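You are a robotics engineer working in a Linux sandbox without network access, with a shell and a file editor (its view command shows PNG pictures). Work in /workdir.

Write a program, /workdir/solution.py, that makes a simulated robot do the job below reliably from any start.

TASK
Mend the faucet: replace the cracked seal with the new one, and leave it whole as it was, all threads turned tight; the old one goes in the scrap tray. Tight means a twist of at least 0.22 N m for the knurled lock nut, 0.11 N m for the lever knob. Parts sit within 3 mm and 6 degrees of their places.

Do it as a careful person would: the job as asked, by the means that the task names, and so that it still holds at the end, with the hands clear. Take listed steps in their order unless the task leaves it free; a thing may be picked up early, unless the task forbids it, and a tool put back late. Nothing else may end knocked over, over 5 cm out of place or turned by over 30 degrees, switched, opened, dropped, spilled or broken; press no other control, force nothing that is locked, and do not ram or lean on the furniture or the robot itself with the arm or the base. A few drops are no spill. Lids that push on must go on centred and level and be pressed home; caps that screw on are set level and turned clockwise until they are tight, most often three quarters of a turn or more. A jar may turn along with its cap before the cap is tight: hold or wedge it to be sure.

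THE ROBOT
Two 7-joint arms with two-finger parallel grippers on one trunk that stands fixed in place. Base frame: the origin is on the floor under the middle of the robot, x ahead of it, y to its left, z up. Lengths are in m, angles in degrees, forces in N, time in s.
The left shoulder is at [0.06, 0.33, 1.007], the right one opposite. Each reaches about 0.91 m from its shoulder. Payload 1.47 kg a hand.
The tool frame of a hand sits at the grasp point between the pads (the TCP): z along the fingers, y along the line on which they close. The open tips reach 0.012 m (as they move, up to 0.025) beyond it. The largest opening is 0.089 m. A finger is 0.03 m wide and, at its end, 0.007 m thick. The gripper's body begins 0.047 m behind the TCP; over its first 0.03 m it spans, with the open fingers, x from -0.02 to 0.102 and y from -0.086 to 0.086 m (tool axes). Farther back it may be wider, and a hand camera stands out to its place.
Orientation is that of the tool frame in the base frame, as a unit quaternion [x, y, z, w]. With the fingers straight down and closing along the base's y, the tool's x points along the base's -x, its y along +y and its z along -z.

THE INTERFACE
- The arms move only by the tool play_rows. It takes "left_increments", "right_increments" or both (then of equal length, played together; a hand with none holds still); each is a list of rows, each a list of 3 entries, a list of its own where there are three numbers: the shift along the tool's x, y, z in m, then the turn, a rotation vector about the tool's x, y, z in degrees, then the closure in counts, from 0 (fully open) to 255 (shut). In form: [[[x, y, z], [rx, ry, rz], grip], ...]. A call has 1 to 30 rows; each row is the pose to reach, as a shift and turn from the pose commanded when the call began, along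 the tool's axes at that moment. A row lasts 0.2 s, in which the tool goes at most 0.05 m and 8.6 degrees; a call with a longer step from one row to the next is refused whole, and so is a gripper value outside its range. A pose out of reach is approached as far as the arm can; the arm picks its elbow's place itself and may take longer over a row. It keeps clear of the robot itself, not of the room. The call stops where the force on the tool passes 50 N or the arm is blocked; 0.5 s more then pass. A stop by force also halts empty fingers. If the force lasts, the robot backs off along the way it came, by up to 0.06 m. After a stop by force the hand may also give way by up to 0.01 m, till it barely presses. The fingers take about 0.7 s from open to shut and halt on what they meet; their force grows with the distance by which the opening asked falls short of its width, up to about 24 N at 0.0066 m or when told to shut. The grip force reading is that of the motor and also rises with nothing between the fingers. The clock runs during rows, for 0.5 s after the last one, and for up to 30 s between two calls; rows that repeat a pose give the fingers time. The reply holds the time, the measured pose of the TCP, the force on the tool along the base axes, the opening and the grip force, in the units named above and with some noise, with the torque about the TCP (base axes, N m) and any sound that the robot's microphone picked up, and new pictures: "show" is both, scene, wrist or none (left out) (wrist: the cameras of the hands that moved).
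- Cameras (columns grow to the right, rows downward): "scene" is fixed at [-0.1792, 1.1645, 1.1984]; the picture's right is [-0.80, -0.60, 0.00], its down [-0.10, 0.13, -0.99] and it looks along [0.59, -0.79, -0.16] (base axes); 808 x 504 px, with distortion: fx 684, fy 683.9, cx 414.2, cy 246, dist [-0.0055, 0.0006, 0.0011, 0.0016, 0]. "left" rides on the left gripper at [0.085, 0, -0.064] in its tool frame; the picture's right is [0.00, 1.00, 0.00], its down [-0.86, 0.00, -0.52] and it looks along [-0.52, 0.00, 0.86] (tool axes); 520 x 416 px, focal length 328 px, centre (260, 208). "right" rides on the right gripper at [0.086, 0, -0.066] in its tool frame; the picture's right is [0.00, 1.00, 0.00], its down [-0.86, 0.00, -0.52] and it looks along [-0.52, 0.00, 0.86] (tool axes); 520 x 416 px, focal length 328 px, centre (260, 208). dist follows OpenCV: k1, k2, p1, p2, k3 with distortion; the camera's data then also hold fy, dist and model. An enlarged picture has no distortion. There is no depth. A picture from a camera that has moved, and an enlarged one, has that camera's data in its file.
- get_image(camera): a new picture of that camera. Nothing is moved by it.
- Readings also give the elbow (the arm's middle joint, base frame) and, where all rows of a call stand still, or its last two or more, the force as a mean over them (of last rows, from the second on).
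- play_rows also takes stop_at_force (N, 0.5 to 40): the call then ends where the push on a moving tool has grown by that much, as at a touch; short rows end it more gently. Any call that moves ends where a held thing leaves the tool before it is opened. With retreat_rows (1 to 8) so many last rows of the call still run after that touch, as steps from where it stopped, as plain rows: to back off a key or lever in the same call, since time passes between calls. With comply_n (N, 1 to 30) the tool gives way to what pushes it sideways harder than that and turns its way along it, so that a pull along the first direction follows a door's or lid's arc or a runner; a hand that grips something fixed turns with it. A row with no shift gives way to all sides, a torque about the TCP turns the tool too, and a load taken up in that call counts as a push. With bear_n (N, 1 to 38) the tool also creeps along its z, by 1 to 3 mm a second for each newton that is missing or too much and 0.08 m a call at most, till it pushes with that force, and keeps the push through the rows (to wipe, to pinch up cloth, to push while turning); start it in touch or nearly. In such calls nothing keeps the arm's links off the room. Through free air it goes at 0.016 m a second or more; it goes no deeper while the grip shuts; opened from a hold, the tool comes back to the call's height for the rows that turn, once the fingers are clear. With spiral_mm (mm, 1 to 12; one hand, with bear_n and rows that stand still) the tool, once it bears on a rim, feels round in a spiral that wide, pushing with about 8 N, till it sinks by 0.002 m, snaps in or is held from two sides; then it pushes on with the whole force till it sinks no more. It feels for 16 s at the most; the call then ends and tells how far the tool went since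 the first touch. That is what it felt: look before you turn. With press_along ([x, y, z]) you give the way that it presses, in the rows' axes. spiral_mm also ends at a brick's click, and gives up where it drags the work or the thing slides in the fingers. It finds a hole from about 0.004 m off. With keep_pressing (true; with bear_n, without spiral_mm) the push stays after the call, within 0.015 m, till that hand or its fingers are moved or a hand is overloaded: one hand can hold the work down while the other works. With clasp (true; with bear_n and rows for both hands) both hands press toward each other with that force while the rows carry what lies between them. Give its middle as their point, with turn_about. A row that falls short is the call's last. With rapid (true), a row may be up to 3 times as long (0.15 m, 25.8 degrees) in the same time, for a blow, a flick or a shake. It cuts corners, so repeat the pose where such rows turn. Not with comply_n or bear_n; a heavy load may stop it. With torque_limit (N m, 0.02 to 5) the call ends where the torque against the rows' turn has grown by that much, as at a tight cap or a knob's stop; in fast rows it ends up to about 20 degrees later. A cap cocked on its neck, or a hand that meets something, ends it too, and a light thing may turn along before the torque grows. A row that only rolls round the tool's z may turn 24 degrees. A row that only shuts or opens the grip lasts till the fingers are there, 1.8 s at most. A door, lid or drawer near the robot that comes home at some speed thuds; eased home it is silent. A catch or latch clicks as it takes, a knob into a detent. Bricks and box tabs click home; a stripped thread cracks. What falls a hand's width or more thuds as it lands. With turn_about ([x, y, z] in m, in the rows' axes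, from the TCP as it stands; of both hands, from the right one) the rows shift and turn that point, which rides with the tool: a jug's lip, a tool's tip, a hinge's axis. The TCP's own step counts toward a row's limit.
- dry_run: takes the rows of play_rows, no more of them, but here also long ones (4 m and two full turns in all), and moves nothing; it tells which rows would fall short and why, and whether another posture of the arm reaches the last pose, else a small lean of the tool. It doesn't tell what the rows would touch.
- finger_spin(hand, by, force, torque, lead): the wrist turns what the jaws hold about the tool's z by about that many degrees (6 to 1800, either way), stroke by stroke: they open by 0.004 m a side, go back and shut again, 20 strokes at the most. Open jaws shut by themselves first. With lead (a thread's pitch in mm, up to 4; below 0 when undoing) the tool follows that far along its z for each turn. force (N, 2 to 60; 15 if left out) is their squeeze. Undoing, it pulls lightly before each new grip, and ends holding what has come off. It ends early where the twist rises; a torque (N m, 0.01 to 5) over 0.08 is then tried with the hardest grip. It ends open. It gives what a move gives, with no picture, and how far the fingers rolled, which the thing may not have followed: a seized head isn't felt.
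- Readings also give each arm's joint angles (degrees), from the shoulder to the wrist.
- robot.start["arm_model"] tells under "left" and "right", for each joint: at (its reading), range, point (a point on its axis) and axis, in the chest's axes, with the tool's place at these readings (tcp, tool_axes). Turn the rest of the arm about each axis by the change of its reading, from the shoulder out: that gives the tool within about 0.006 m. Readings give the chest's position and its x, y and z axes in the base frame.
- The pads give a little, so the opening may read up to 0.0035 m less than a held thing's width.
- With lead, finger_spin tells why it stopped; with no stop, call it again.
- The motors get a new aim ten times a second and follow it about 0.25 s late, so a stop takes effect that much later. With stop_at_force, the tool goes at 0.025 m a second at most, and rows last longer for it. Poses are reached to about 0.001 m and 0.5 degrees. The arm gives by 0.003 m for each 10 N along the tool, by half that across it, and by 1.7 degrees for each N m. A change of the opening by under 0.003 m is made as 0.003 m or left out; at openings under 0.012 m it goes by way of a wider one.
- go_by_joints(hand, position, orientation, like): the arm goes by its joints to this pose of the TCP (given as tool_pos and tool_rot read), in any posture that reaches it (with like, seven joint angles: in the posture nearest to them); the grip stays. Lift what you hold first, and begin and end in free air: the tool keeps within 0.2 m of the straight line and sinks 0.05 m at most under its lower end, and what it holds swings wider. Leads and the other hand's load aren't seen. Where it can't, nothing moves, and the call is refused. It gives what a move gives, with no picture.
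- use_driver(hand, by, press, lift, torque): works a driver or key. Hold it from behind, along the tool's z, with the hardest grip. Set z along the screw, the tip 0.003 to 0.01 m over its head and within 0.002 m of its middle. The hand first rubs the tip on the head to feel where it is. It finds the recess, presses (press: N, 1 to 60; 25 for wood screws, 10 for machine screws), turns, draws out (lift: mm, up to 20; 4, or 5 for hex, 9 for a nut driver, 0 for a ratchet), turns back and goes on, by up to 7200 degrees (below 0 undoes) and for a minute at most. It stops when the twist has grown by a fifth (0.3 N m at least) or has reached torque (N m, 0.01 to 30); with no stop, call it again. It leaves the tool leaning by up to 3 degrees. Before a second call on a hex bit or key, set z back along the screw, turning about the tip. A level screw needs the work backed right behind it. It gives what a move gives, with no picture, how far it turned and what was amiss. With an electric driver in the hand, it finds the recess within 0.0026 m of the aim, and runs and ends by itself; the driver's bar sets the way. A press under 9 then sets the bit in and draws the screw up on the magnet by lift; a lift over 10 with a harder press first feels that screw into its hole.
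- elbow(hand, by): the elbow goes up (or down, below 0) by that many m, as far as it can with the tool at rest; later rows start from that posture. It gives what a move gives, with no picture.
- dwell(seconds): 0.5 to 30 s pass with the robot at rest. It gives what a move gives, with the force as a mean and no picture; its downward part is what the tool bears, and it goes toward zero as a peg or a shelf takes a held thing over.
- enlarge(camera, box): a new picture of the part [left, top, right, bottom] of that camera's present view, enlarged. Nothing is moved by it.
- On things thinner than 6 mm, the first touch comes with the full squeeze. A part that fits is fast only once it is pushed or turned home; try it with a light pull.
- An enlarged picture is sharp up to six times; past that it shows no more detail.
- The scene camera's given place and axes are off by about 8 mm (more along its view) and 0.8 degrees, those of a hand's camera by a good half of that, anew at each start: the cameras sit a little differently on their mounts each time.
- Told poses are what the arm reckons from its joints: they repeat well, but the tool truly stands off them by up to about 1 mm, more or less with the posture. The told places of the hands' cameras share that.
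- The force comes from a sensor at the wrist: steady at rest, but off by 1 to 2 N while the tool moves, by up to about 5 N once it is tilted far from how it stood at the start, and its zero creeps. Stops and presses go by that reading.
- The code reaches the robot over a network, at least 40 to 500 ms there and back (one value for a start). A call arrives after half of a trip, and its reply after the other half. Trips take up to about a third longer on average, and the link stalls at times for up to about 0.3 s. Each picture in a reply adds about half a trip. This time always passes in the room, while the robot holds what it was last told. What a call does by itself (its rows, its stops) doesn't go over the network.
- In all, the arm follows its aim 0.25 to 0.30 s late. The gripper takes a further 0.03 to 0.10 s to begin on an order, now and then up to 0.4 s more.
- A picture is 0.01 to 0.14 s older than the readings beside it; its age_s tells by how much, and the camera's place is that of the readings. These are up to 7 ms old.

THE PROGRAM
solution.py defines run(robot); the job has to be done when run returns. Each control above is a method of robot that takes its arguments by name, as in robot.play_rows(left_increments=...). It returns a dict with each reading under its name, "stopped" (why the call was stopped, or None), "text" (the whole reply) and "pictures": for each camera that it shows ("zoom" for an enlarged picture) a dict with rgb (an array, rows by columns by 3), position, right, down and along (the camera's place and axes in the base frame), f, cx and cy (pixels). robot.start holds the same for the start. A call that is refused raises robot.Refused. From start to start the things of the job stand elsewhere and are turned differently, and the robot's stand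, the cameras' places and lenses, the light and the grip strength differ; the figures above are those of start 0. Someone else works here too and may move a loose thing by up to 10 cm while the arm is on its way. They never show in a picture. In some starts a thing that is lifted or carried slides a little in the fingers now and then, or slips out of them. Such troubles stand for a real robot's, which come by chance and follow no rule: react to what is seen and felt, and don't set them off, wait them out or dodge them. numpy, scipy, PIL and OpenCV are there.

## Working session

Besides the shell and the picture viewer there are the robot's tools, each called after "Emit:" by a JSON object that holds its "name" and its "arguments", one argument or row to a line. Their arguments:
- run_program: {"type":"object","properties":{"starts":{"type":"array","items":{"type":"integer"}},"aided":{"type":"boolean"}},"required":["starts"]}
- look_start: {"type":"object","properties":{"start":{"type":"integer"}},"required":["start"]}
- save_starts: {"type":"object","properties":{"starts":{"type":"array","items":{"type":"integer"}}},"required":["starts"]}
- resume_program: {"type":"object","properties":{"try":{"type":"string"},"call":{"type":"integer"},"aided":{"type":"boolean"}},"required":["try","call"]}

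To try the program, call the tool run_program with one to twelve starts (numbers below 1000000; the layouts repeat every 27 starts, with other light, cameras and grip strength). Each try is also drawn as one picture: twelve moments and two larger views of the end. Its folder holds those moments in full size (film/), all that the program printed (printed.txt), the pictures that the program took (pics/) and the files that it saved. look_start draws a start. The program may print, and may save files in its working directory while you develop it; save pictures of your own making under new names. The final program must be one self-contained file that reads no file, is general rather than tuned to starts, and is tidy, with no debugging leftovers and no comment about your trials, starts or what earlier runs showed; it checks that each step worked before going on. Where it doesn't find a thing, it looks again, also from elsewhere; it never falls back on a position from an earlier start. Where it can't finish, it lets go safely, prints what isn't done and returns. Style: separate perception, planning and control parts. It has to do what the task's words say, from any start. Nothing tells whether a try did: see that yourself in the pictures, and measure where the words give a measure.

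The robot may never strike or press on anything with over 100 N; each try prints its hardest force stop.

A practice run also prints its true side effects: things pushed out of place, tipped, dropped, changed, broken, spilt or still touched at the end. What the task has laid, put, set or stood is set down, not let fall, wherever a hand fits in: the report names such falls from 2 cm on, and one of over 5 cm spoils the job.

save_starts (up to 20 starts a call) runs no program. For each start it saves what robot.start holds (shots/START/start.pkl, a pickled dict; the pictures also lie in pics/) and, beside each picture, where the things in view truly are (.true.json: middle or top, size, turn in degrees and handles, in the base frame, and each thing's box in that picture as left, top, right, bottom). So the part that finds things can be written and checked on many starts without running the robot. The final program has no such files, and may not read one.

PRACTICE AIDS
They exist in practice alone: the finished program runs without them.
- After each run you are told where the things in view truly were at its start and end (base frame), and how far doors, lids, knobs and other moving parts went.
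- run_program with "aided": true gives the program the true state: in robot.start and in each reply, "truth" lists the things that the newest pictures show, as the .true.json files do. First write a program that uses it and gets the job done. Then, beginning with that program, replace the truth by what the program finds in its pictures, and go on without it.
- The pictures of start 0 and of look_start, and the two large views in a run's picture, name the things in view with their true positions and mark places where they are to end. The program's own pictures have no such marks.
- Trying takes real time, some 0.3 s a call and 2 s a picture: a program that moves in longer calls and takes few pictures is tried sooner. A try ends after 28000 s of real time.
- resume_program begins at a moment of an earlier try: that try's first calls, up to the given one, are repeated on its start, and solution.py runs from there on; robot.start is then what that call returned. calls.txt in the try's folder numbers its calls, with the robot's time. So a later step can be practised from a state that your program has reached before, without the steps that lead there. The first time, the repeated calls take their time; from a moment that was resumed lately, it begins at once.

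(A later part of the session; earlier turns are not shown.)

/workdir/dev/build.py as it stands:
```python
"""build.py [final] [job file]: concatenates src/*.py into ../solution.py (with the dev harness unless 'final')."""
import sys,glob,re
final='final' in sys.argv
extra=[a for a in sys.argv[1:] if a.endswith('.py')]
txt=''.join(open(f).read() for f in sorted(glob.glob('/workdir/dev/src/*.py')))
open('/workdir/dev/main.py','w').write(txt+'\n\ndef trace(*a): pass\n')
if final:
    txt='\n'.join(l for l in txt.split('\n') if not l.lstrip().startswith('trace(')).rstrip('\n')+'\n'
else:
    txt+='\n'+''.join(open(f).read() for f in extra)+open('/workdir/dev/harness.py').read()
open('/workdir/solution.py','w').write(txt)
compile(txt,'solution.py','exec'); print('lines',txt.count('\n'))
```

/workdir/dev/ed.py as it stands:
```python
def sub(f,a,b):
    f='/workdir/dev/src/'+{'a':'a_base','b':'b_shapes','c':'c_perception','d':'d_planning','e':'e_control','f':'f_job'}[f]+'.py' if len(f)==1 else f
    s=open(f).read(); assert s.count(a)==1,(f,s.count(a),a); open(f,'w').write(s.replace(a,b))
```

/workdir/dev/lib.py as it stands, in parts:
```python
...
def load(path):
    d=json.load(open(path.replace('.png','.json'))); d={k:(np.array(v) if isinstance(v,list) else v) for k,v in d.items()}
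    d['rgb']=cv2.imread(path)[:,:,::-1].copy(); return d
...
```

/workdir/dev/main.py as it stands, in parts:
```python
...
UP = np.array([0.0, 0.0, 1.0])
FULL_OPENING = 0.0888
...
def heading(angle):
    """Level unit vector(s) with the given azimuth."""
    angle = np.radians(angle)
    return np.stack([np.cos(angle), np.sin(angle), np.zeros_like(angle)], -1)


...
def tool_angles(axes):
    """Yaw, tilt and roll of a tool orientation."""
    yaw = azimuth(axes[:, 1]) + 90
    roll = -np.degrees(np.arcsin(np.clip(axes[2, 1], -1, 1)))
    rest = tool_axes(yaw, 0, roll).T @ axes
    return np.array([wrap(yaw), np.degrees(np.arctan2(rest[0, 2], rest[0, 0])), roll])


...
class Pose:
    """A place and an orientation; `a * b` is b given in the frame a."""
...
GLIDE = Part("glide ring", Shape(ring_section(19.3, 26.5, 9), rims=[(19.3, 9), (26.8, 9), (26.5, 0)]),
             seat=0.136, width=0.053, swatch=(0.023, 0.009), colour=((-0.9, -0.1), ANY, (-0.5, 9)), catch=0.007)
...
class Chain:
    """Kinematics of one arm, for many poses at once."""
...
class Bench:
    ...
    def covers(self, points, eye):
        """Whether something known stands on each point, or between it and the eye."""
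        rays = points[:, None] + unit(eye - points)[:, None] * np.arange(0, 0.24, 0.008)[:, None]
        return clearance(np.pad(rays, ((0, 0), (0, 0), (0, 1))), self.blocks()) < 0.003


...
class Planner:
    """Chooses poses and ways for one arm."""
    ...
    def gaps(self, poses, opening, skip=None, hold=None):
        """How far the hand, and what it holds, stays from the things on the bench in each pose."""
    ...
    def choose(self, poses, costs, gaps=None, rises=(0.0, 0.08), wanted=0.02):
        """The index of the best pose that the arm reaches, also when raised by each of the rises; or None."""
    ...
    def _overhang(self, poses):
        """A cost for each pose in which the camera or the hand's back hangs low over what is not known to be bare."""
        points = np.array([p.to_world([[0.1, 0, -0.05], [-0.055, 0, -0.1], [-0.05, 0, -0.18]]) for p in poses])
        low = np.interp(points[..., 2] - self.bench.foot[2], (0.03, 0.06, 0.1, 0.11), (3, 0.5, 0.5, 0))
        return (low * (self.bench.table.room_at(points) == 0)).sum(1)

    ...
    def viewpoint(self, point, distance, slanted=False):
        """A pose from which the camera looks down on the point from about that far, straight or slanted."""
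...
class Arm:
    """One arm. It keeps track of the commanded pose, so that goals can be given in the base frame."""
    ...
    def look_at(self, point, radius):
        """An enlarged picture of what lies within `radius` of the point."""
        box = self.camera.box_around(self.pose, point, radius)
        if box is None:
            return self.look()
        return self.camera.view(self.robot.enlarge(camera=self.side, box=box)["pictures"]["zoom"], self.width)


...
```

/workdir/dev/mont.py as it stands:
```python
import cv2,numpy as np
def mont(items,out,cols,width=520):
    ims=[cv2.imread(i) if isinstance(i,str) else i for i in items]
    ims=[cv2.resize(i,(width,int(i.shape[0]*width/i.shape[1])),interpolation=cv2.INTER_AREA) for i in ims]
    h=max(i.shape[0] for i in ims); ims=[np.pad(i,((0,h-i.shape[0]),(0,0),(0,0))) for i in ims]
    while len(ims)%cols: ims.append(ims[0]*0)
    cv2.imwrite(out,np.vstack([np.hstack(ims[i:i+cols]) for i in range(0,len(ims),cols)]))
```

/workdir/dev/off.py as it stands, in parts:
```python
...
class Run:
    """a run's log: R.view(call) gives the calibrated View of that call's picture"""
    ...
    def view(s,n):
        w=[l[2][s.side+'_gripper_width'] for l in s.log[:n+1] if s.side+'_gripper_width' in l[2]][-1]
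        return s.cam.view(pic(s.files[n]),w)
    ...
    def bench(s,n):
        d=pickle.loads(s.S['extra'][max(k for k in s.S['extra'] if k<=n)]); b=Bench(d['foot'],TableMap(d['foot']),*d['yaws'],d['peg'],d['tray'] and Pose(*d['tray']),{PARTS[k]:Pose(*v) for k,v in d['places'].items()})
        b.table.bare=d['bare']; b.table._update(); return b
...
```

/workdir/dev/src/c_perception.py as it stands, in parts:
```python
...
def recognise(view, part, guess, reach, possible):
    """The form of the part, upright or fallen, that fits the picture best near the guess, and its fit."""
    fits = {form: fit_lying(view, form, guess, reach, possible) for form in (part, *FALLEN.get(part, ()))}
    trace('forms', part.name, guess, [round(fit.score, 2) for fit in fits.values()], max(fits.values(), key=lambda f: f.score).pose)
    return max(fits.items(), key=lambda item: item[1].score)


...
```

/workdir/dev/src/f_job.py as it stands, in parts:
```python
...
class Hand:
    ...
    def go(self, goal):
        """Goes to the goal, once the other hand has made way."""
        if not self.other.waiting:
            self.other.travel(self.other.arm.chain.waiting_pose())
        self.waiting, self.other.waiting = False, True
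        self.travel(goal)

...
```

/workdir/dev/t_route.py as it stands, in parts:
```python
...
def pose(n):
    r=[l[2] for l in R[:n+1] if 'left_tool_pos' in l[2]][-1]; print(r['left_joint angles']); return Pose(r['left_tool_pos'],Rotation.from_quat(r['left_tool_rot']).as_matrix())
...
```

```bash
cd /workdir/dev; tail -62 /workdir/runs/079_start4020/trace.txt | cut -c1-190 | head -50
```

```text
[521 1029s] table touch 0.2333 True
[523 1032s] grip glide ring 0 22.4 [ 0.  -0.9  2.2]
[530 1045s] at [0.492  0.3184 0.8234] [-61.7  -0.1  -0.1] [  1.2   6.4   0.3 135.6  -0.1  38.2 -60.1]
[531 1045s] lying glide ring <[0.4917 0.3183 0.7401] yaw -1.5 lean 0.0> 0 [ 0.034   0.019  -0.0457]
[536 1060s] at [0.5005 0.2831 0.9743] [103.6  30.9  -0.2] [-13.1   8.2  34.5 108.9 -29.6  84.7 133.8]
[537 1060s] lying glide ring <[0.474  0.4133 0.7401] yaw 0.0 lean 0.0> 0.7919 None
[538 1060s] forms glide ring <[0.474  0.4133 0.7401] yaw 0.0 lean 0.0> [0.75] <[0.4741 0.4128 0.7401] yaw 0.0 lean 0.0>
[543 1072s] at [0.5634 0.4067 0.9587] [-3.7 -0.1  0.2] [-21.5   8.2  13.6 108.7  -2.3  63.4 -10.6]
[544 1072s] forms glide ring <[0.4741 0.4128 0.7401] yaw 0.0 lean 0.0> [0.23] <[0.4751 0.4124 0.7401] yaw 0.0 lean 0.0>
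[547 1081s] at [0.5002 0.2826 0.9737] [103.6  30.9  -0. ] [ -9.9   7.9  31.2 108.9 -29.   84.5 133.3]
[547 1081s] lying glide ring <[0.4917 0.3183 0.7401] yaw 0.0 lean 0.0> 0 [ 0.0551 -0.0041 -0.135 ]
[547 1081s] lying glide ring <[0.5929 0.3663 0.7951] yaw 0.0 lean 0.0> 0.2003 [-0.2847 -0.0707  0.0794]
[548 1081s] forms glide ring <[0.5929 0.3663 0.7951] yaw 0.0 lean 0.0> [0.17] <[0.594  0.3662 0.7951] yaw 0.0 lean 0.0>
[549 1081s] forms glide ring <[0.4518 0.4068 0.7401] yaw 0.0 lean 0.0> [0.0] <[0.4518 0.4068 0.7401] yaw 0.0 lean 0.0>
[550 1081s] forms glide ring <[0.4518 0.4228 0.7401] yaw 0.0 lean 0.0> [0.0] <[0.4518 0.4228 0.7401] yaw 0.0 lean 0.0>
[551 1081s] forms glide ring <[0.4558 0.4268 0.7401] yaw 0.0 lean 0.0> [0.0] <[0.4558 0.4268 0.7401] yaw 0.0 lean 0.0>
[552 1081s] forms glide ring <[0.4958 0.4108 0.7401] yaw 0.0 lean 0.0> [0.0] <[0.4958 0.4108 0.7401] yaw 0.0 lean 0.0>
[554 1094s] elbow [ 30.1 -50.  -48.6 154.  -15.7  44.  -43.7]
[556 1097s] at [0.4173 0.3829 0.9739] [-40.8  31.1  -0.2] [ -4.3 -34.3 -16.2 153.2  24.6  46.5 -74.8]
[557 1097s] lying glide ring <[0.4757 0.4117 0.7401] yaw 0.0 lean 0.0> 0.8189 [-0.4334 -0.0918  0.4391]
[558 1097s] forms glide ring <[0.4757 0.4117 0.7401] yaw 0.0 lean 0.0> [0.78] <[0.4755 0.4118 0.7401] yaw 0.0 lean 0.0>
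[560 1103s] at [0.5647 0.4058 0.9588] [-3.9 -0.2  0.1] [-11.4   8.2   3.1 108.3  -0.6  63.6 -12. ]
[561 1103s] forms glide ring <[0.4755 0.4118 0.7401] yaw 0.0 lean 0.0> [0.22] <[0.4752 0.4127 0.7401] yaw 0.0 lean 0.0>
[565 1111s] at [0.4177 0.3833 0.9735] [-40.7  31.2  -0.3] [ -4.8 -34.  -15.9 153.   25.2  46.7 -75.2]
[565 1111s] lying glide ring <[0.2996 0.3427 0.7401] yaw 0.0 lean 0.0> 0.1951 [ 0.0142 -0.0152 -0.2299]
[566 1111s] forms glide ring <[0.2996 0.3427 0.7401] yaw 0.0 lean 0.0> [0.12] <[0.2891 0.343  0.7401] yaw 0.0 lean 0.0>
[566 1111s] lying glide ring <[0.592  0.3971 0.7951] yaw 0.0 lean 0.0> 0.21 [-1.5197 -0.0062 -0.6248]
[567 1111s] forms glide ring <[0.592  0.3971 0.7951] yaw 0.0 lean 0.0> [0.18] <[0.5963 0.3981 0.7951] yaw 0.0 lean 0.0>
[568 1111s] forms glide ring <[0.4918 0.4028 0.7401] yaw 0.0 lean 0.0> [0.0] <[0.4918 0.4028 0.7401] yaw 0.0 lean 0.0>
[569 1111s] forms glide ring <[0.4518 0.4148 0.7401] yaw 0.0 lean 0.0> [0.0] <[0.4518 0.4148 0.7401] yaw 0.0 lean 0.0>
[570 1111s] forms glide ring <[0.4598 0.4308 0.7401] yaw 0.0 lean 0.0> [0.0] <[0.4598 0.4308 0.7401] yaw 0.0 lean 0.0>
[572 1120s] at [0.5901 0.2183 0.9738] [-90.7  31.    0. ] [  13.3   13.4  -14.7  103.5   37.2   69.1 -107.1]
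[573 1120s] lying glide ring <[0.59   0.1822 0.7401] yaw 0.0 lean 0.0> 0 [ 0.5848 -1.0595 -0.9125]
[573 1120s] lying glide ring <[0.59   0.1822 0.7401] yaw 0.0 lean 0.0> 0 [ 0.5848 -1.0595 -0.9125]
[573 1120s] lying glide ring <[0.6013 0.366  0.7951] yaw 0.0 lean 0.0> 0.1848 [-0.2738 -0.0564  0.0441]
[574 1120s] forms glide ring <[0.6013 0.366  0.7951] yaw 0.0 lean 0.0> [0.21] <[0.6091 0.3514 0.7951] yaw 0.0 lean 0.0>
[577 1128s] at [0.5382 0.585  0.9743] [-50.4  30.8  -0.3] [ -12.1   15.2  -31.3  102.7   41.    71.8 -109. ]
[578 1128s] lying glide ring <[0.4751 0.4117 0.7401] yaw 0.0 lean 0.0> 0.7631 [-0.4345 -0.0919  0.4113]
[579 1128s] forms glide ring <[0.4751 0.4117 0.7401] yaw 0.0 lean 0.0> [0.74] <[0.4752 0.412  0.7401] yaw 0.0 lean 0.0>
[582 1136s] at [0.5643 0.4062 0.9586] [-3.9  0.2 -0.3] [ 11.6   8.5 -21.5 108.8   3.8  63.1 -15.3]
[583 1136s] forms glide ring <[0.4752 0.412  0.7401] yaw 0.0 lean 0.0> [0.25] <[0.4756 0.4126 0.7401] yaw 0.0 lean 0.0>
[587 1145s] at [0.5382 0.5855 0.974 ] [-50.6  31.1  -0.2] [ -10.4   15.6  -33.4  102.7   41.9   72.1 -109.7]
[587 1145s] lying glide ring <[0.5613 0.5569 0.7401] yaw 0.0 lean 0.0> 0 [0.0235 0.0049 0.0488]
[587 1145s] lying glide ring <[0.5766 0.394  0.7951] yaw 0.0 lean 0.0> 0.2032 [-0.2647 -0.0683  0.2192]
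[588 1145s] forms glide ring <[0.5766 0.394  0.7951] yaw 0.0 lean 0.0> [0.2] <[0.5716 0.3897 0.7951] yaw 0.0 lean 0.0>
[591 1153s] at [0.7342 0.2159 0.9734] [ 6.1 30.9 -0. ] [ 38.8  26.1 -31.8  97.7   7.2  30.1  14.1]
[592 1153s] lying glide ring <[0.7707 0.2202 0.7401] yaw 0.0 lean 0.0> 0 [ 0.5966 -1.127  -1.021 ]
[592 1153s] lying glide ring <[0.7707 0.2202 0.7401] yaw 0.0 lean 0.0> 0 [ 0.5966 -1.127  -1.021 ]
[592 1153s] lying glide ring <[0.6438 0.3748 0.7951] yaw 0.0 lean 0.0> 0 [ 0.5966 -1.127  -1.021 ]
[595 1160s] at [0.7151 0.5278 0.9739] [32.5 31.3  0.1] [ 18.5  28.  -39.1  97.8  14.1  30.3   9.5]
```

```bash
cd /workdir/dev; cat > t1.py <<'E'
from off import *
R=Run('079_start4020')
ims=[]
for n in (538,544,558,561):
    v=R.view(n); ims.append(cv2.resize(v.rgb[:,:,::-1].astype(np.uint8),(500,400)))
cv2.imwrite('/tmp/m1.png',np.vstack([np.hstack(ims[:2]),np.hstack(ims[2:])]))
E
python3 t1.py
```

```text
(no output)
```

View /tmp/m1.png

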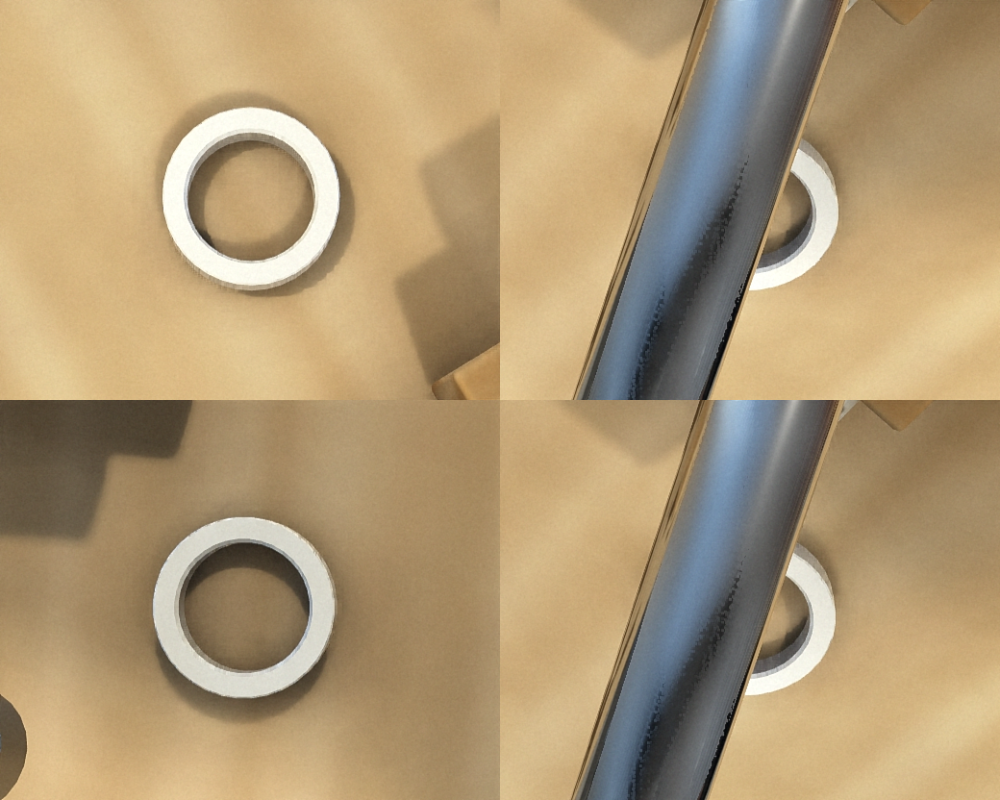

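```bash
cd /workdir/dev; sed -n 1,256p src/d_planning.py
```

```text
# =============================================================================
# Planning
# =============================================================================

class Chain:
    """Kinematics of one arm, for many poses at once."""

    def __init__(self, model, chest):
        self.rest = np.array(model["at"], float)
        self.limits = np.array(model["range"], float)
        self.points = chest.to_world(model["point"])
        self.directions = unit(model["axis"]) @ chest.axes.T
        self.tcp = chest.to_world(model["tcp"])
        self.axes = chest.axes @ Rotation.from_matrix(np.array(model["tool_axes"]).T).as_matrix()
        self.shoulder = self.points[0]
        self.sense = np.sign(self.directions[0, 2])

    def drawn_in(self, angle):
        """The hand's pose, in that direction from the shoulder, in which the upper arm stands about upright."""
        return tool_pose(self.shoulder + 0.44 * heading(angle) + UP * 0.12, angle)

    def waiting_pose(self):
        """Where the hand is out of the other one's way."""
        return self.drawn_in(35 * np.sign(self.shoulder[1]))

    def forward(self, joints):
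        rotation, shift = np.tile(np.eye(3), (len(joints), 1, 1)), np.zeros((len(joints), 3))
        points, directions = [], []
        for i in range(7):
            point, direction = rotation @ self.points[i] + shift, rotation @ self.directions[i]
            step = Rotation.from_rotvec(direction * (joints[:, [i]] - self.rest[i]), degrees=True).as_matrix()
            rotation, shift = step @ rotation, np.einsum("nij,nj->ni", step, shift - point) + point
            points.append(point)
            directions.append(direction)
        return rotation @ self.tcp + shift, rotation @ self.axes, np.stack(points, 1), np.stack(directions, 1)

    def forearm(self, joints):
        """Balls (x, y, z, radius) around the forearm and the wrist's housing."""
        _, _, points, directions = self.forward(joints)
        wrist, back, across = points[:, 5], unit(points[:, 3] - points[:, 5]), directions[:, 5]
        balls = [(length, 0, 0.05) for length in np.arange(0, 0.3, 0.05)]
        balls += [(length, side, 0.04) for length in (0, 0.05) for side in (-0.05, 0.05)]
        return np.stack([np.c_[wrist + length * back + side * across, np.full(len(joints), radius)]
                         for length, side, radius in balls], 1)

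    def outward(self, point):
        """Azimuth of a point as seen from the shoulder."""
        return azimuth(point - self.shoulder)

    def unwound(self, pose):
        """The pose's angles, with the yaw counted the way the wrist can turn to it."""
        angles, outward = tool_angles(pose.axes), self.outward(pose.origin)
        angles[0] = outward + wrap(angles[0] - outward)
        return angles

    def line(self, begin, end, shares):
        """Poses on the straight way from one pose to another."""
        first, last = self.unwound(begin), self.unwound(end)
        return [Pose(begin.origin + share * (end.origin - begin.origin), tool_axes(*(first + share * (last - first))))
                for share in shares]

    def solve(self, poses):
        """Elbow-up joint angles for each pose, and how many degrees each keeps from trouble (below 0: no use)."""
        origins, axes = np.array([p.origin for p in poses]), np.array([p.axes for p in poses])
        joints = np.array([[self.sense * self.outward(p.origin), 30, 0, 80, 0, 70,
                            self.sense * (self.outward(p.origin) - self.unwound(p)[0])] for p in poses])
        weights = np.array([1, 1, 0.02, 1, 1, 1, 1])
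        for _ in range(40):
            tcp, now, points, directions = self.forward(joints)
            error = np.c_[origins - tcp, 0.3 * Rotation.from_matrix(axes @ now.transpose(0, 2, 1)).as_rotvec()]
            jacobian = np.concatenate([np.cross(directions, tcp[:, None] - points), 0.3 * directions], 2)
            jacobian = jacobian.transpose(0, 2, 1) * weights
            pull = np.linalg.solve(jacobian @ jacobian.transpose(0, 2, 1) + 2e-4 * np.eye(6), error[..., None])
            step = np.degrees(np.einsum("nji,nj->ni", jacobian, pull[..., 0])) * weights
            joints += step * np.minimum(1, 20 / (np.abs(step).max(1, keepdims=True) + 1e-9))
        margin = np.minimum(joints - self.limits[:, 0], self.limits[:, 1] - joints).min(1) - 15
        margin = np.min([margin, joints[:, 5] - 20, joints[:, 3] - 29], axis=0)
        return joints, np.where(np.linalg.norm(error, axis=1) < 5e-4, margin, -99.0)


@dataclass
class Bench:
    """What is known of the work place. `foot` is the point of the table under the faucet's post."""
    foot: np.ndarray
    table: TableMap
    yaw: float = 0.0
    lever_yaw: float = 0.0
    spout_yaw: float = 0.0
    peg: np.ndarray = None
    tray: Pose = None
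    places: dict = field(default_factory=dict)

    def on_post(self, height, yaw=0.0):
        return upright(self.foot + UP * height, yaw)

    def is_at_post(self, point):
        return span(point, self.foot) < 0.035

    def is_in_tray(self, point):
        return self.tray is not None and np.abs(self.tray.to_local(point)[:2]).max() < 0.05

    def seat(self, part):
        return self.on_post(part.seat, {LEVER: self.lever_yaw, SPOUT: self.spout_yaw}.get(part, 0.0))

    def blocks(self, skip=None):
        """What the hand has to keep off: rows of x, y, yaw, half length, half width, rounding and top."""
        faucet = upright(self.foot, self.yaw)
        boxes = [(faucet, 0, 0, 0.075, 0.055, 0, SLAB_TOP), (faucet, 0, 0, 0, 0, 0.019, POST_TOP),
                 (faucet, 0.052, 0, 0.017, 0.078, 0, 0.036), (faucet, -0.052, 0, 0.017, 0.078, 0, 0.036)]
        if self.peg is not None and skip != "peg":
            peg = upright(self.peg, self.yaw)
            boxes += [(peg, 0, 0, 0.035, 0.035, 0, PEG_FOOT), (peg, 0, 0, 0, 0, 0.019, PEG_TOP)]
        if self.tray is not None and skip != "tray":
            boxes += [(self.tray * upright([0, 0, 0], side), 0.053, 0, 0, 0.053, 0.003, TRAY_RIM)
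                      for side in range(0, 360, 90)]
        for part, pose in self.places.items():
            if part is not skip:
                boxes.append((pose, 0, 0, 0, 0, part.shape.radius, part.shape.height))
                if part.handle:
                    boxes.append((pose, 0.05 * part.handle, 0, 0.033, 0.009, 0, 0.023))
                if part is SPOUT:
                    boxes += [(pose, d, 0, 0.01, 0, 0.012, tube_point(d)[2] + 0.015)
                              for d in np.arange(0.04, 0.19, 0.028)]
        return np.array([[*pose.to_world([x, y, 0])[:2], pose.yaw, length, width, rounding, pose.origin[2] + top]
                         for pose, x, y, length, width, rounding, top in boxes])

    def covers(self, points, eye):
        """Whether something known stands on each point, or between it and the eye."""
        rays = points[:, None] + unit(eye - points)[:, None] * np.arange(0, 0.24, 0.008)[:, None]
        return clearance(np.pad(rays, ((0, 0), (0, 0), (0, 1))), self.blocks()) < 0.003


def clearance(balls, blocks):
    """For each set of balls (x, y, z, radius), the least distance from the blocks."""
    offset = balls[..., None, :2] - blocks[:, :2]
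    along = heading(blocks[:, 2])
    local = np.stack([(offset * along[:, :2]).sum(-1), offset[..., 1] * along[:, 0] - offset[..., 0] * along[:, 1]], -1)
    beside = np.linalg.norm(np.maximum(np.abs(local) - blocks[:, 3:5], 0), axis=-1) - blocks[:, 5]
    above = balls[..., None, 2] - blocks[:, 6]
    distance = np.hypot(np.maximum(beside, 0), np.maximum(above, 0)) + np.minimum(np.maximum(beside, above), 0)
    return (distance - balls[..., None, 3]).min((-1, -2))


def crowding(gaps, wanted):
    """The cost of gaps that are smaller than wanted."""
    return np.where(gaps > 0.001, 4 * np.maximum(0, 1 - gaps / wanted) ** 2, np.inf)


def finger_balls(opening):
    tip = tip_reach(opening)
    return np.array([(x, side * (opening / 2 + out), tip - back, radius) for side in (-1, 1) for x in (-0.011, 0, 0.011)
                     for back, out, radius in ((0.004, 0.004, 0.004), (0.012, 0.005, 0.005), (0.024, 0.007, 0.007),
                                               (0.038, 0.008, 0.009), (0.054, 0.013, 0.011))])


def body_balls(opening):
    balls = [(0, side * (0.052 + opening / 4), -0.066, 0.013) for side in (-1, 1)]
    balls += [(0, y, -0.067, 0.02) for y in (-0.035, 0, 0.035)]
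    balls += [(x, y, -0.071, 0.02) for x in (0.05, 0.084) for y in (-0.012, 0.012)]
    balls += [(-0.045, y, z, 0.014) for y in (-0.008, 0.008) for z in (-0.091, -0.108)]
    balls += [(-0.005, y, -0.11, 0.042) for y in (-0.02, 0.02)]
    return np.array(balls + [(0, 0, z, 0.052) for z in (-0.16, -0.2, -0.25)])


def part_balls(part):
    """Balls around a part, in its own frame."""
    balls = [(0, 0, part.shape.height / 2, part.shape.radius + 0.002)]
    if part.handle:
        balls += [(x * part.handle, 0, 0.012, 0.014) for x in (0.035, 0.055, 0.073)]
    if part is SPOUT:
        balls += [(*tube_point(d), 0.014) for d in np.arange(0.04, 0.18, 0.025)] + [(0.18, 0, 0.08, 0.022)]
    return np.array(balls)


def placed(balls, poses):
    return np.array([np.c_[pose.to_world(balls[:, :3]), balls[:, 3]] for pose in poses])


def grip_pose(part, origin, yaw, tilt=0.0, lift=None):
    """The tool pose in which the pads hold a level part, with their lowest corner `lift` over its underside."""
    axes, slope = tool_axes(yaw, tilt), np.tan(np.radians(max(tilt, 1e-3)))
    behind = np.clip(0.002 * (1 / slope - slope), -0.012, PAD_HALF_WIDTH)
    corner = origin + UP * (part.grab if lift is None else lift) - behind * heading(yaw)
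    return Pose(corner - axes @ [-PAD_HALF_WIDTH, 0, tip_reach(part.width)], axes)


def poke_pose(point, yaw, tilt):
    """The tool pose in which the shut fingertips, or their lowest corner, stand in a ring around the point."""
    corner = PAD_HALF_WIDTH * np.sign(tilt) * (abs(tilt) > 15)
    return tool_pose(point - 0.00018 * tilt * heading(yaw), yaw, tilt) * Pose([corner, 0, -tip_reach(0)])


def swivel_grasps(pose, angle):
    """The tool poses in which the jaws lead the spout's tube round by that angle."""
    return [pose * upright([0, 0, 0], step) * tool_pose(tube_point(0.11), 180, 22)
            for step in np.linspace(0, angle, 3 + int(abs(angle) / 1.5))]


SPOUT_HELD = tool_pose(tube_point(0.070), 180, 26).inverse()
STEEP, SWEEP_TILT, TIPPING_TILT = 65, 55, 62


@dataclass
class Hold:
    """A part in the jaws: its pose in the tool frame, and how the picture showed it when it was taken."""
    part: Part
    pose: Pose
    width: float
    seen: Fit = None

    def tool_at(self, pose):
        return pose * self.pose.inverse()


class Planner:
    """Chooses poses and ways for one arm."""

    def __init__(self, chain, camera, bench):
        self.chain, self.camera, self.bench = chain, camera, bench

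    def gaps(self, poses, opening, skip=None, hold=None):
        """How far the hand, and what it holds, stays from the things on the bench in each pose."""
        blocks, body = self.bench.blocks(skip), placed(body_balls(opening), poses)
        gaps = np.min([clearance(placed(finger_balls(opening), poses), blocks), clearance(body, blocks) - 0.004,
                       (body[..., 2] - body[..., 3]).min(1) - self.bench.foot[2]], axis=0)
        if hold is not None:
            gaps = np.minimum(gaps, clearance(placed(part_balls(hold.part), [p * hold.pose for p in poses]), blocks))
        return gaps

    def choose(self, poses, costs, gaps=None, rises=(0.0, 0.08), wanted=0.02):
        """The index of the best pose that the arm reaches, also when raised by each of the rises; or None."""
        costs = np.array(costs, float) + [abs(wrap(p.yaw - self.chain.outward(p.origin))) / 150 for p in poses]
        if gaps is not None:
            costs += crowding(gaps, wanted)
        order = [i for i in np.argsort(costs) if np.isfinite(costs[i])]
        for first in range(0, len(order), 80):
            batch = order[first:first + 80]
            joints, margins = self.chain.solve([poses[i].shifted(UP * rise) for i in batch for rise in rises])
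            room = clearance(self.chain.forearm(joints), self.bench.blocks())
            margins, room, shoulder = np.reshape([margins, room, joints[:, 1]], (3, len(batch), -1)).min(2)
            total = costs[batch] + np.maximum(0, 1 - margins / 12) + 0.7 * (shoulder < 4) + crowding(room, 0.03)
            total[margins <= 0] = np.inf
            if np.isfinite(total.min()):
                return batch[total.argmin()]
        return None

    def _overhang(self, poses):
        """A cost for each pose in which the camera or the hand's back hangs low over what is not known to be bare."""
        points = np.array([p.to_world([[0.1, 0, -0.05], [-0.055, 0, -0.1], [-0.05, 0, -0.18]]) for p in poses])
        low = np.interp(points[..., 2] - self.bench.foot[2], (0.03, 0.06, 0.1, 0.11), (3, 0.5, 0.5, 0))
        return (low * (self.bench.table.room_at(points) == 0)).sum(1)

    def _yaws(self, point, step=15):
        return self.chain.outward(point) + np.arange(-135, 136, step)

    def viewpoint(self, point, distance, slanted=False):
```

```bash
cd /workdir/dev; cat > e1.py <<'E'
from ed import sub
sub('d','''        poses, costs = zip(*options)
        best = self.choose(poses, costs + self._overhang(poses), self.gaps(poses, FULL_OPENING) - 0.015, rises=(0.0,))
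''','''        poses, costs = zip(*options)
        costs = costs + self._overhang(poses)
        if slanted:
            eyes = np.array([(pose * self.camera.mount).origin for pose in poses])
            costs += sum(self.bench.covers(point + 0.018 * heading(np.full(len(poses), angle)) + UP * 0.01, eyes)
                         for angle in (0, 90, 180, 270))
        best = self.choose(poses, costs, self.gaps(poses, FULL_OPENING) - 0.015, rises=(0.0,))
''')
sub('d','''"""A pose from which the camera looks down on the point from about that far, straight or slanted."""''','''"""A pose from which the camera looks on the point from about that far: from above, or slanted and unhindered."""''')
sub('f','''            if fit.score > 0.24 and (near := self.planner.viewpoint(fit.pose.origin, 0.19, slanted=True)):
                self.go(near)
                form, fit = recognise(arm.look_at(fit.pose.origin, room), part, fit.pose, 0.008, possible)
                if fit.score > 0.3:
                    bench.places[form] = fit.pose
                    return form
                self.go(far)
            taken.append(rough.origin)
''','''            sure = fit.score > 0.5
            if fit.score > 0.24 and (near := self.planner.viewpoint(fit.pose.origin, 0.19, slanted=True)):
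                self.go(near)
                near_form, near_fit = recognise(arm.look_at(fit.pose.origin, room), part, fit.pose, 0.008, possible)
                if near_fit.score > 0.3:
                    form, fit, sure = near_form, near_fit, True
                elif not sure:
                    self.go(far)
            if sure:
                bench.places[form] = fit.pose
                return form
            taken.append(rough.origin)
''')
E
python3 e1.py; python3 build.py; awk 'length>120' /workdir/dev/src/*.py | grep -v trace; cat > t1.py <<'E'
from off import *
R=Run('079_start4020')
b=R.bench(540); st=R.log[0][2]
print(b.places.keys())
d=pickle.load(open('/workdir/shots/0/start.pkl','rb'))
import inspect; print(inspect.getsource(Arm.__init__))
E
python3 t1.py; cat t_flip.py | head -20
```

```text
lines 2516
        """A pose from which the camera looks on the point from about that far: from above, or slanted and unhindered."""
dict_keys([Part(name='lever knob', shape=<main.Shape object at 0x7f6988db5350>, seat=0.1925, width=0.027, swatch=(0.003, 0.021), colour=((-9, 9), (-9, -0.2), (-9, 9)), grab=0.004, catch=0.0, pitch=0.001, twist=0.11, rubber=False, handle=0, sides=(), hook=0.0), Part(name='faucet lever', shape=<main.Shape object at 0x7f6988d66c60>, seat=0.172, width=0.039, swatch=(0.012, 0.0205), colour=((-1.2, 0), (-9, 9), (-9, 9)), grab=0.003, catch=0.018, pitch=0.0, twist=0.0, rubber=False, handle=1, sides=(0, 180, 30, -30, 150, -150), hook=0.0), Part(name='dome cover', shape=<main.Shape object at 0x7f6988d66d50>, seat=0.158, width=0.048, swatch=(0.018, 0.0135), colour=((-1.2, 0), (-9, 9), (-9, 9)), grab=0.0015, catch=0.012, pitch=0.0, twist=0.0, rubber=False, handle=0, sides=(), hook=0.0), Part(name='knurled lock nut', shape=<main.Shape object at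 0x7f6988e357f0>, seat=0.145, width=0.05, swatch=(0.021, 0.013), colour=((0.15, 9), (-0.1, 9), (-9, 9)), grab=0.0015, catch=0.0, pitch=0.0015, twist=0.22, rubber=False, handle=0, sides=(), hook=0.0), Part(name='glide ring', shape=<main.Shape object at 0x7f6988e35d30>, seat=0.136, width=0.053, swatch=(0.023, 0.009), colour=((-0.9, -0.1), (-9, 9), (-0.5, 9)), grab=0.0015, catch=0.007, pitch=0.0, twist=0.0, rubber=False, handle=0, sides=(), hook=0.0), Part(name='swivel spout', shape=<main.Shape object at 0x7f69888684d0>, seat=0.077, width=0.02, swatch=(0.0227, 0.059), colour=((-9, -0.7), (-9, 9), (-9, 9)), grab=0.0015, catch=0.0, pitch=0.0, twist=0.0, rubber=False, handle=0, sides=(180,), hook=0.0)])
    def __init__(self, robot, side):
        self.robot, self.side = robot, side
        start = robot.start
        chest = Pose(start["chest position"], np.array(start["chest axes"]).T)
        self.chain = Chain(start["arm_model"][side], chest)
        self.grip, self.lost_at = 0, None
        self._read(start)
        self._resync()
        self.camera = HandCamera(start["pictures"][side], self.pose)

import pickle,glob,numpy as np,sys
tot=0
for d in sorted(glob.glob('../runs/0[5-9]*')):
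    try: S=pickle.load(open(d+'/log.pkl','rb'))
    except Exception: continue
    if len(S['log'])<190: continue
    tot+=1
    for side in ('left','right'):
        J=[(i,r[side+'_joint angles']) for i,(n,k,r) in enumerate(S['log']) if r.get(side+'_joint angles')]
        if not J: continue
        idx=np.array([i for i,_ in J]); J=np.array([j for _,j in J])
        bad=np.abs(J[:,2])>85
        if bad.any():
            segs=np.split(idx[bad],np.where(np.diff(idx[bad])>6)[0]+1)
            print(d[8:],side,[(int(s[0]),int(s[-1])) for s in segs],'max j1',np.abs(J[:,0]).max().round(),'max j3',np.abs(J[:,2]).max().round(),'min j2',J[:,1].min().round())
print(tot)
```

```bash
cd /workdir/dev; cat > e1.py <<'E'
from ed import sub
sub('d','''"""A pose from which the camera looks on the point from about that far: from above, or slanted and unhindered."""''','''"""A pose from which the camera sees the point from about that far: from above, or slanted and unhindered."""''')
E
python3 e1.py; python3 build.py; cat > t1.py <<'E'
from off import *
import time
R=Run('079_start4020')
b=R.bench(540); st=R.log[0][2]
for p in list(b.places):
    if p is GLIDE: b.places.pop(p)
print({k.name:v.origin.round(3) for k,v in b.places.items()}, b.foot, b.spout_yaw)
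d=pickle.load(open('/workdir/shots/0/start.pkl','rb'))
chest=Pose(st["chest position"], np.array(st["chest axes"]).T)
ch=Chain((st if 'arm_model' in st else d)["arm_model"]['left'],chest)
P=Planner(ch,R.cam,b)
pt=np.array([.475,.412,.74])
t=time.time(); v=P.viewpoint(pt,.19,True); print(time.time()-t, v.origin, tool_angles(v.axes), (v*R.cam.mount).origin)
E
python3 t1.py
```

```text
lines 2516
{'lever knob': array([0.525, 0.238, 0.74 ]), 'faucet lever': array([0.476, 0.575, 0.74 ]), 'dome cover': array([0.62 , 0.671, 0.74 ]), 'knurled lock nut': array([0.572, 0.158, 0.74 ]), 'swivel spout': array([0.644, 0.375, 0.817])} [0.6438 0.3748 0.7401] 154.86273365371764
0.12215662002563477 [0.5491 0.3621 0.9589] [-33.8414   0.      -0.    ] [0.6177 0.3162 1.0217]
```

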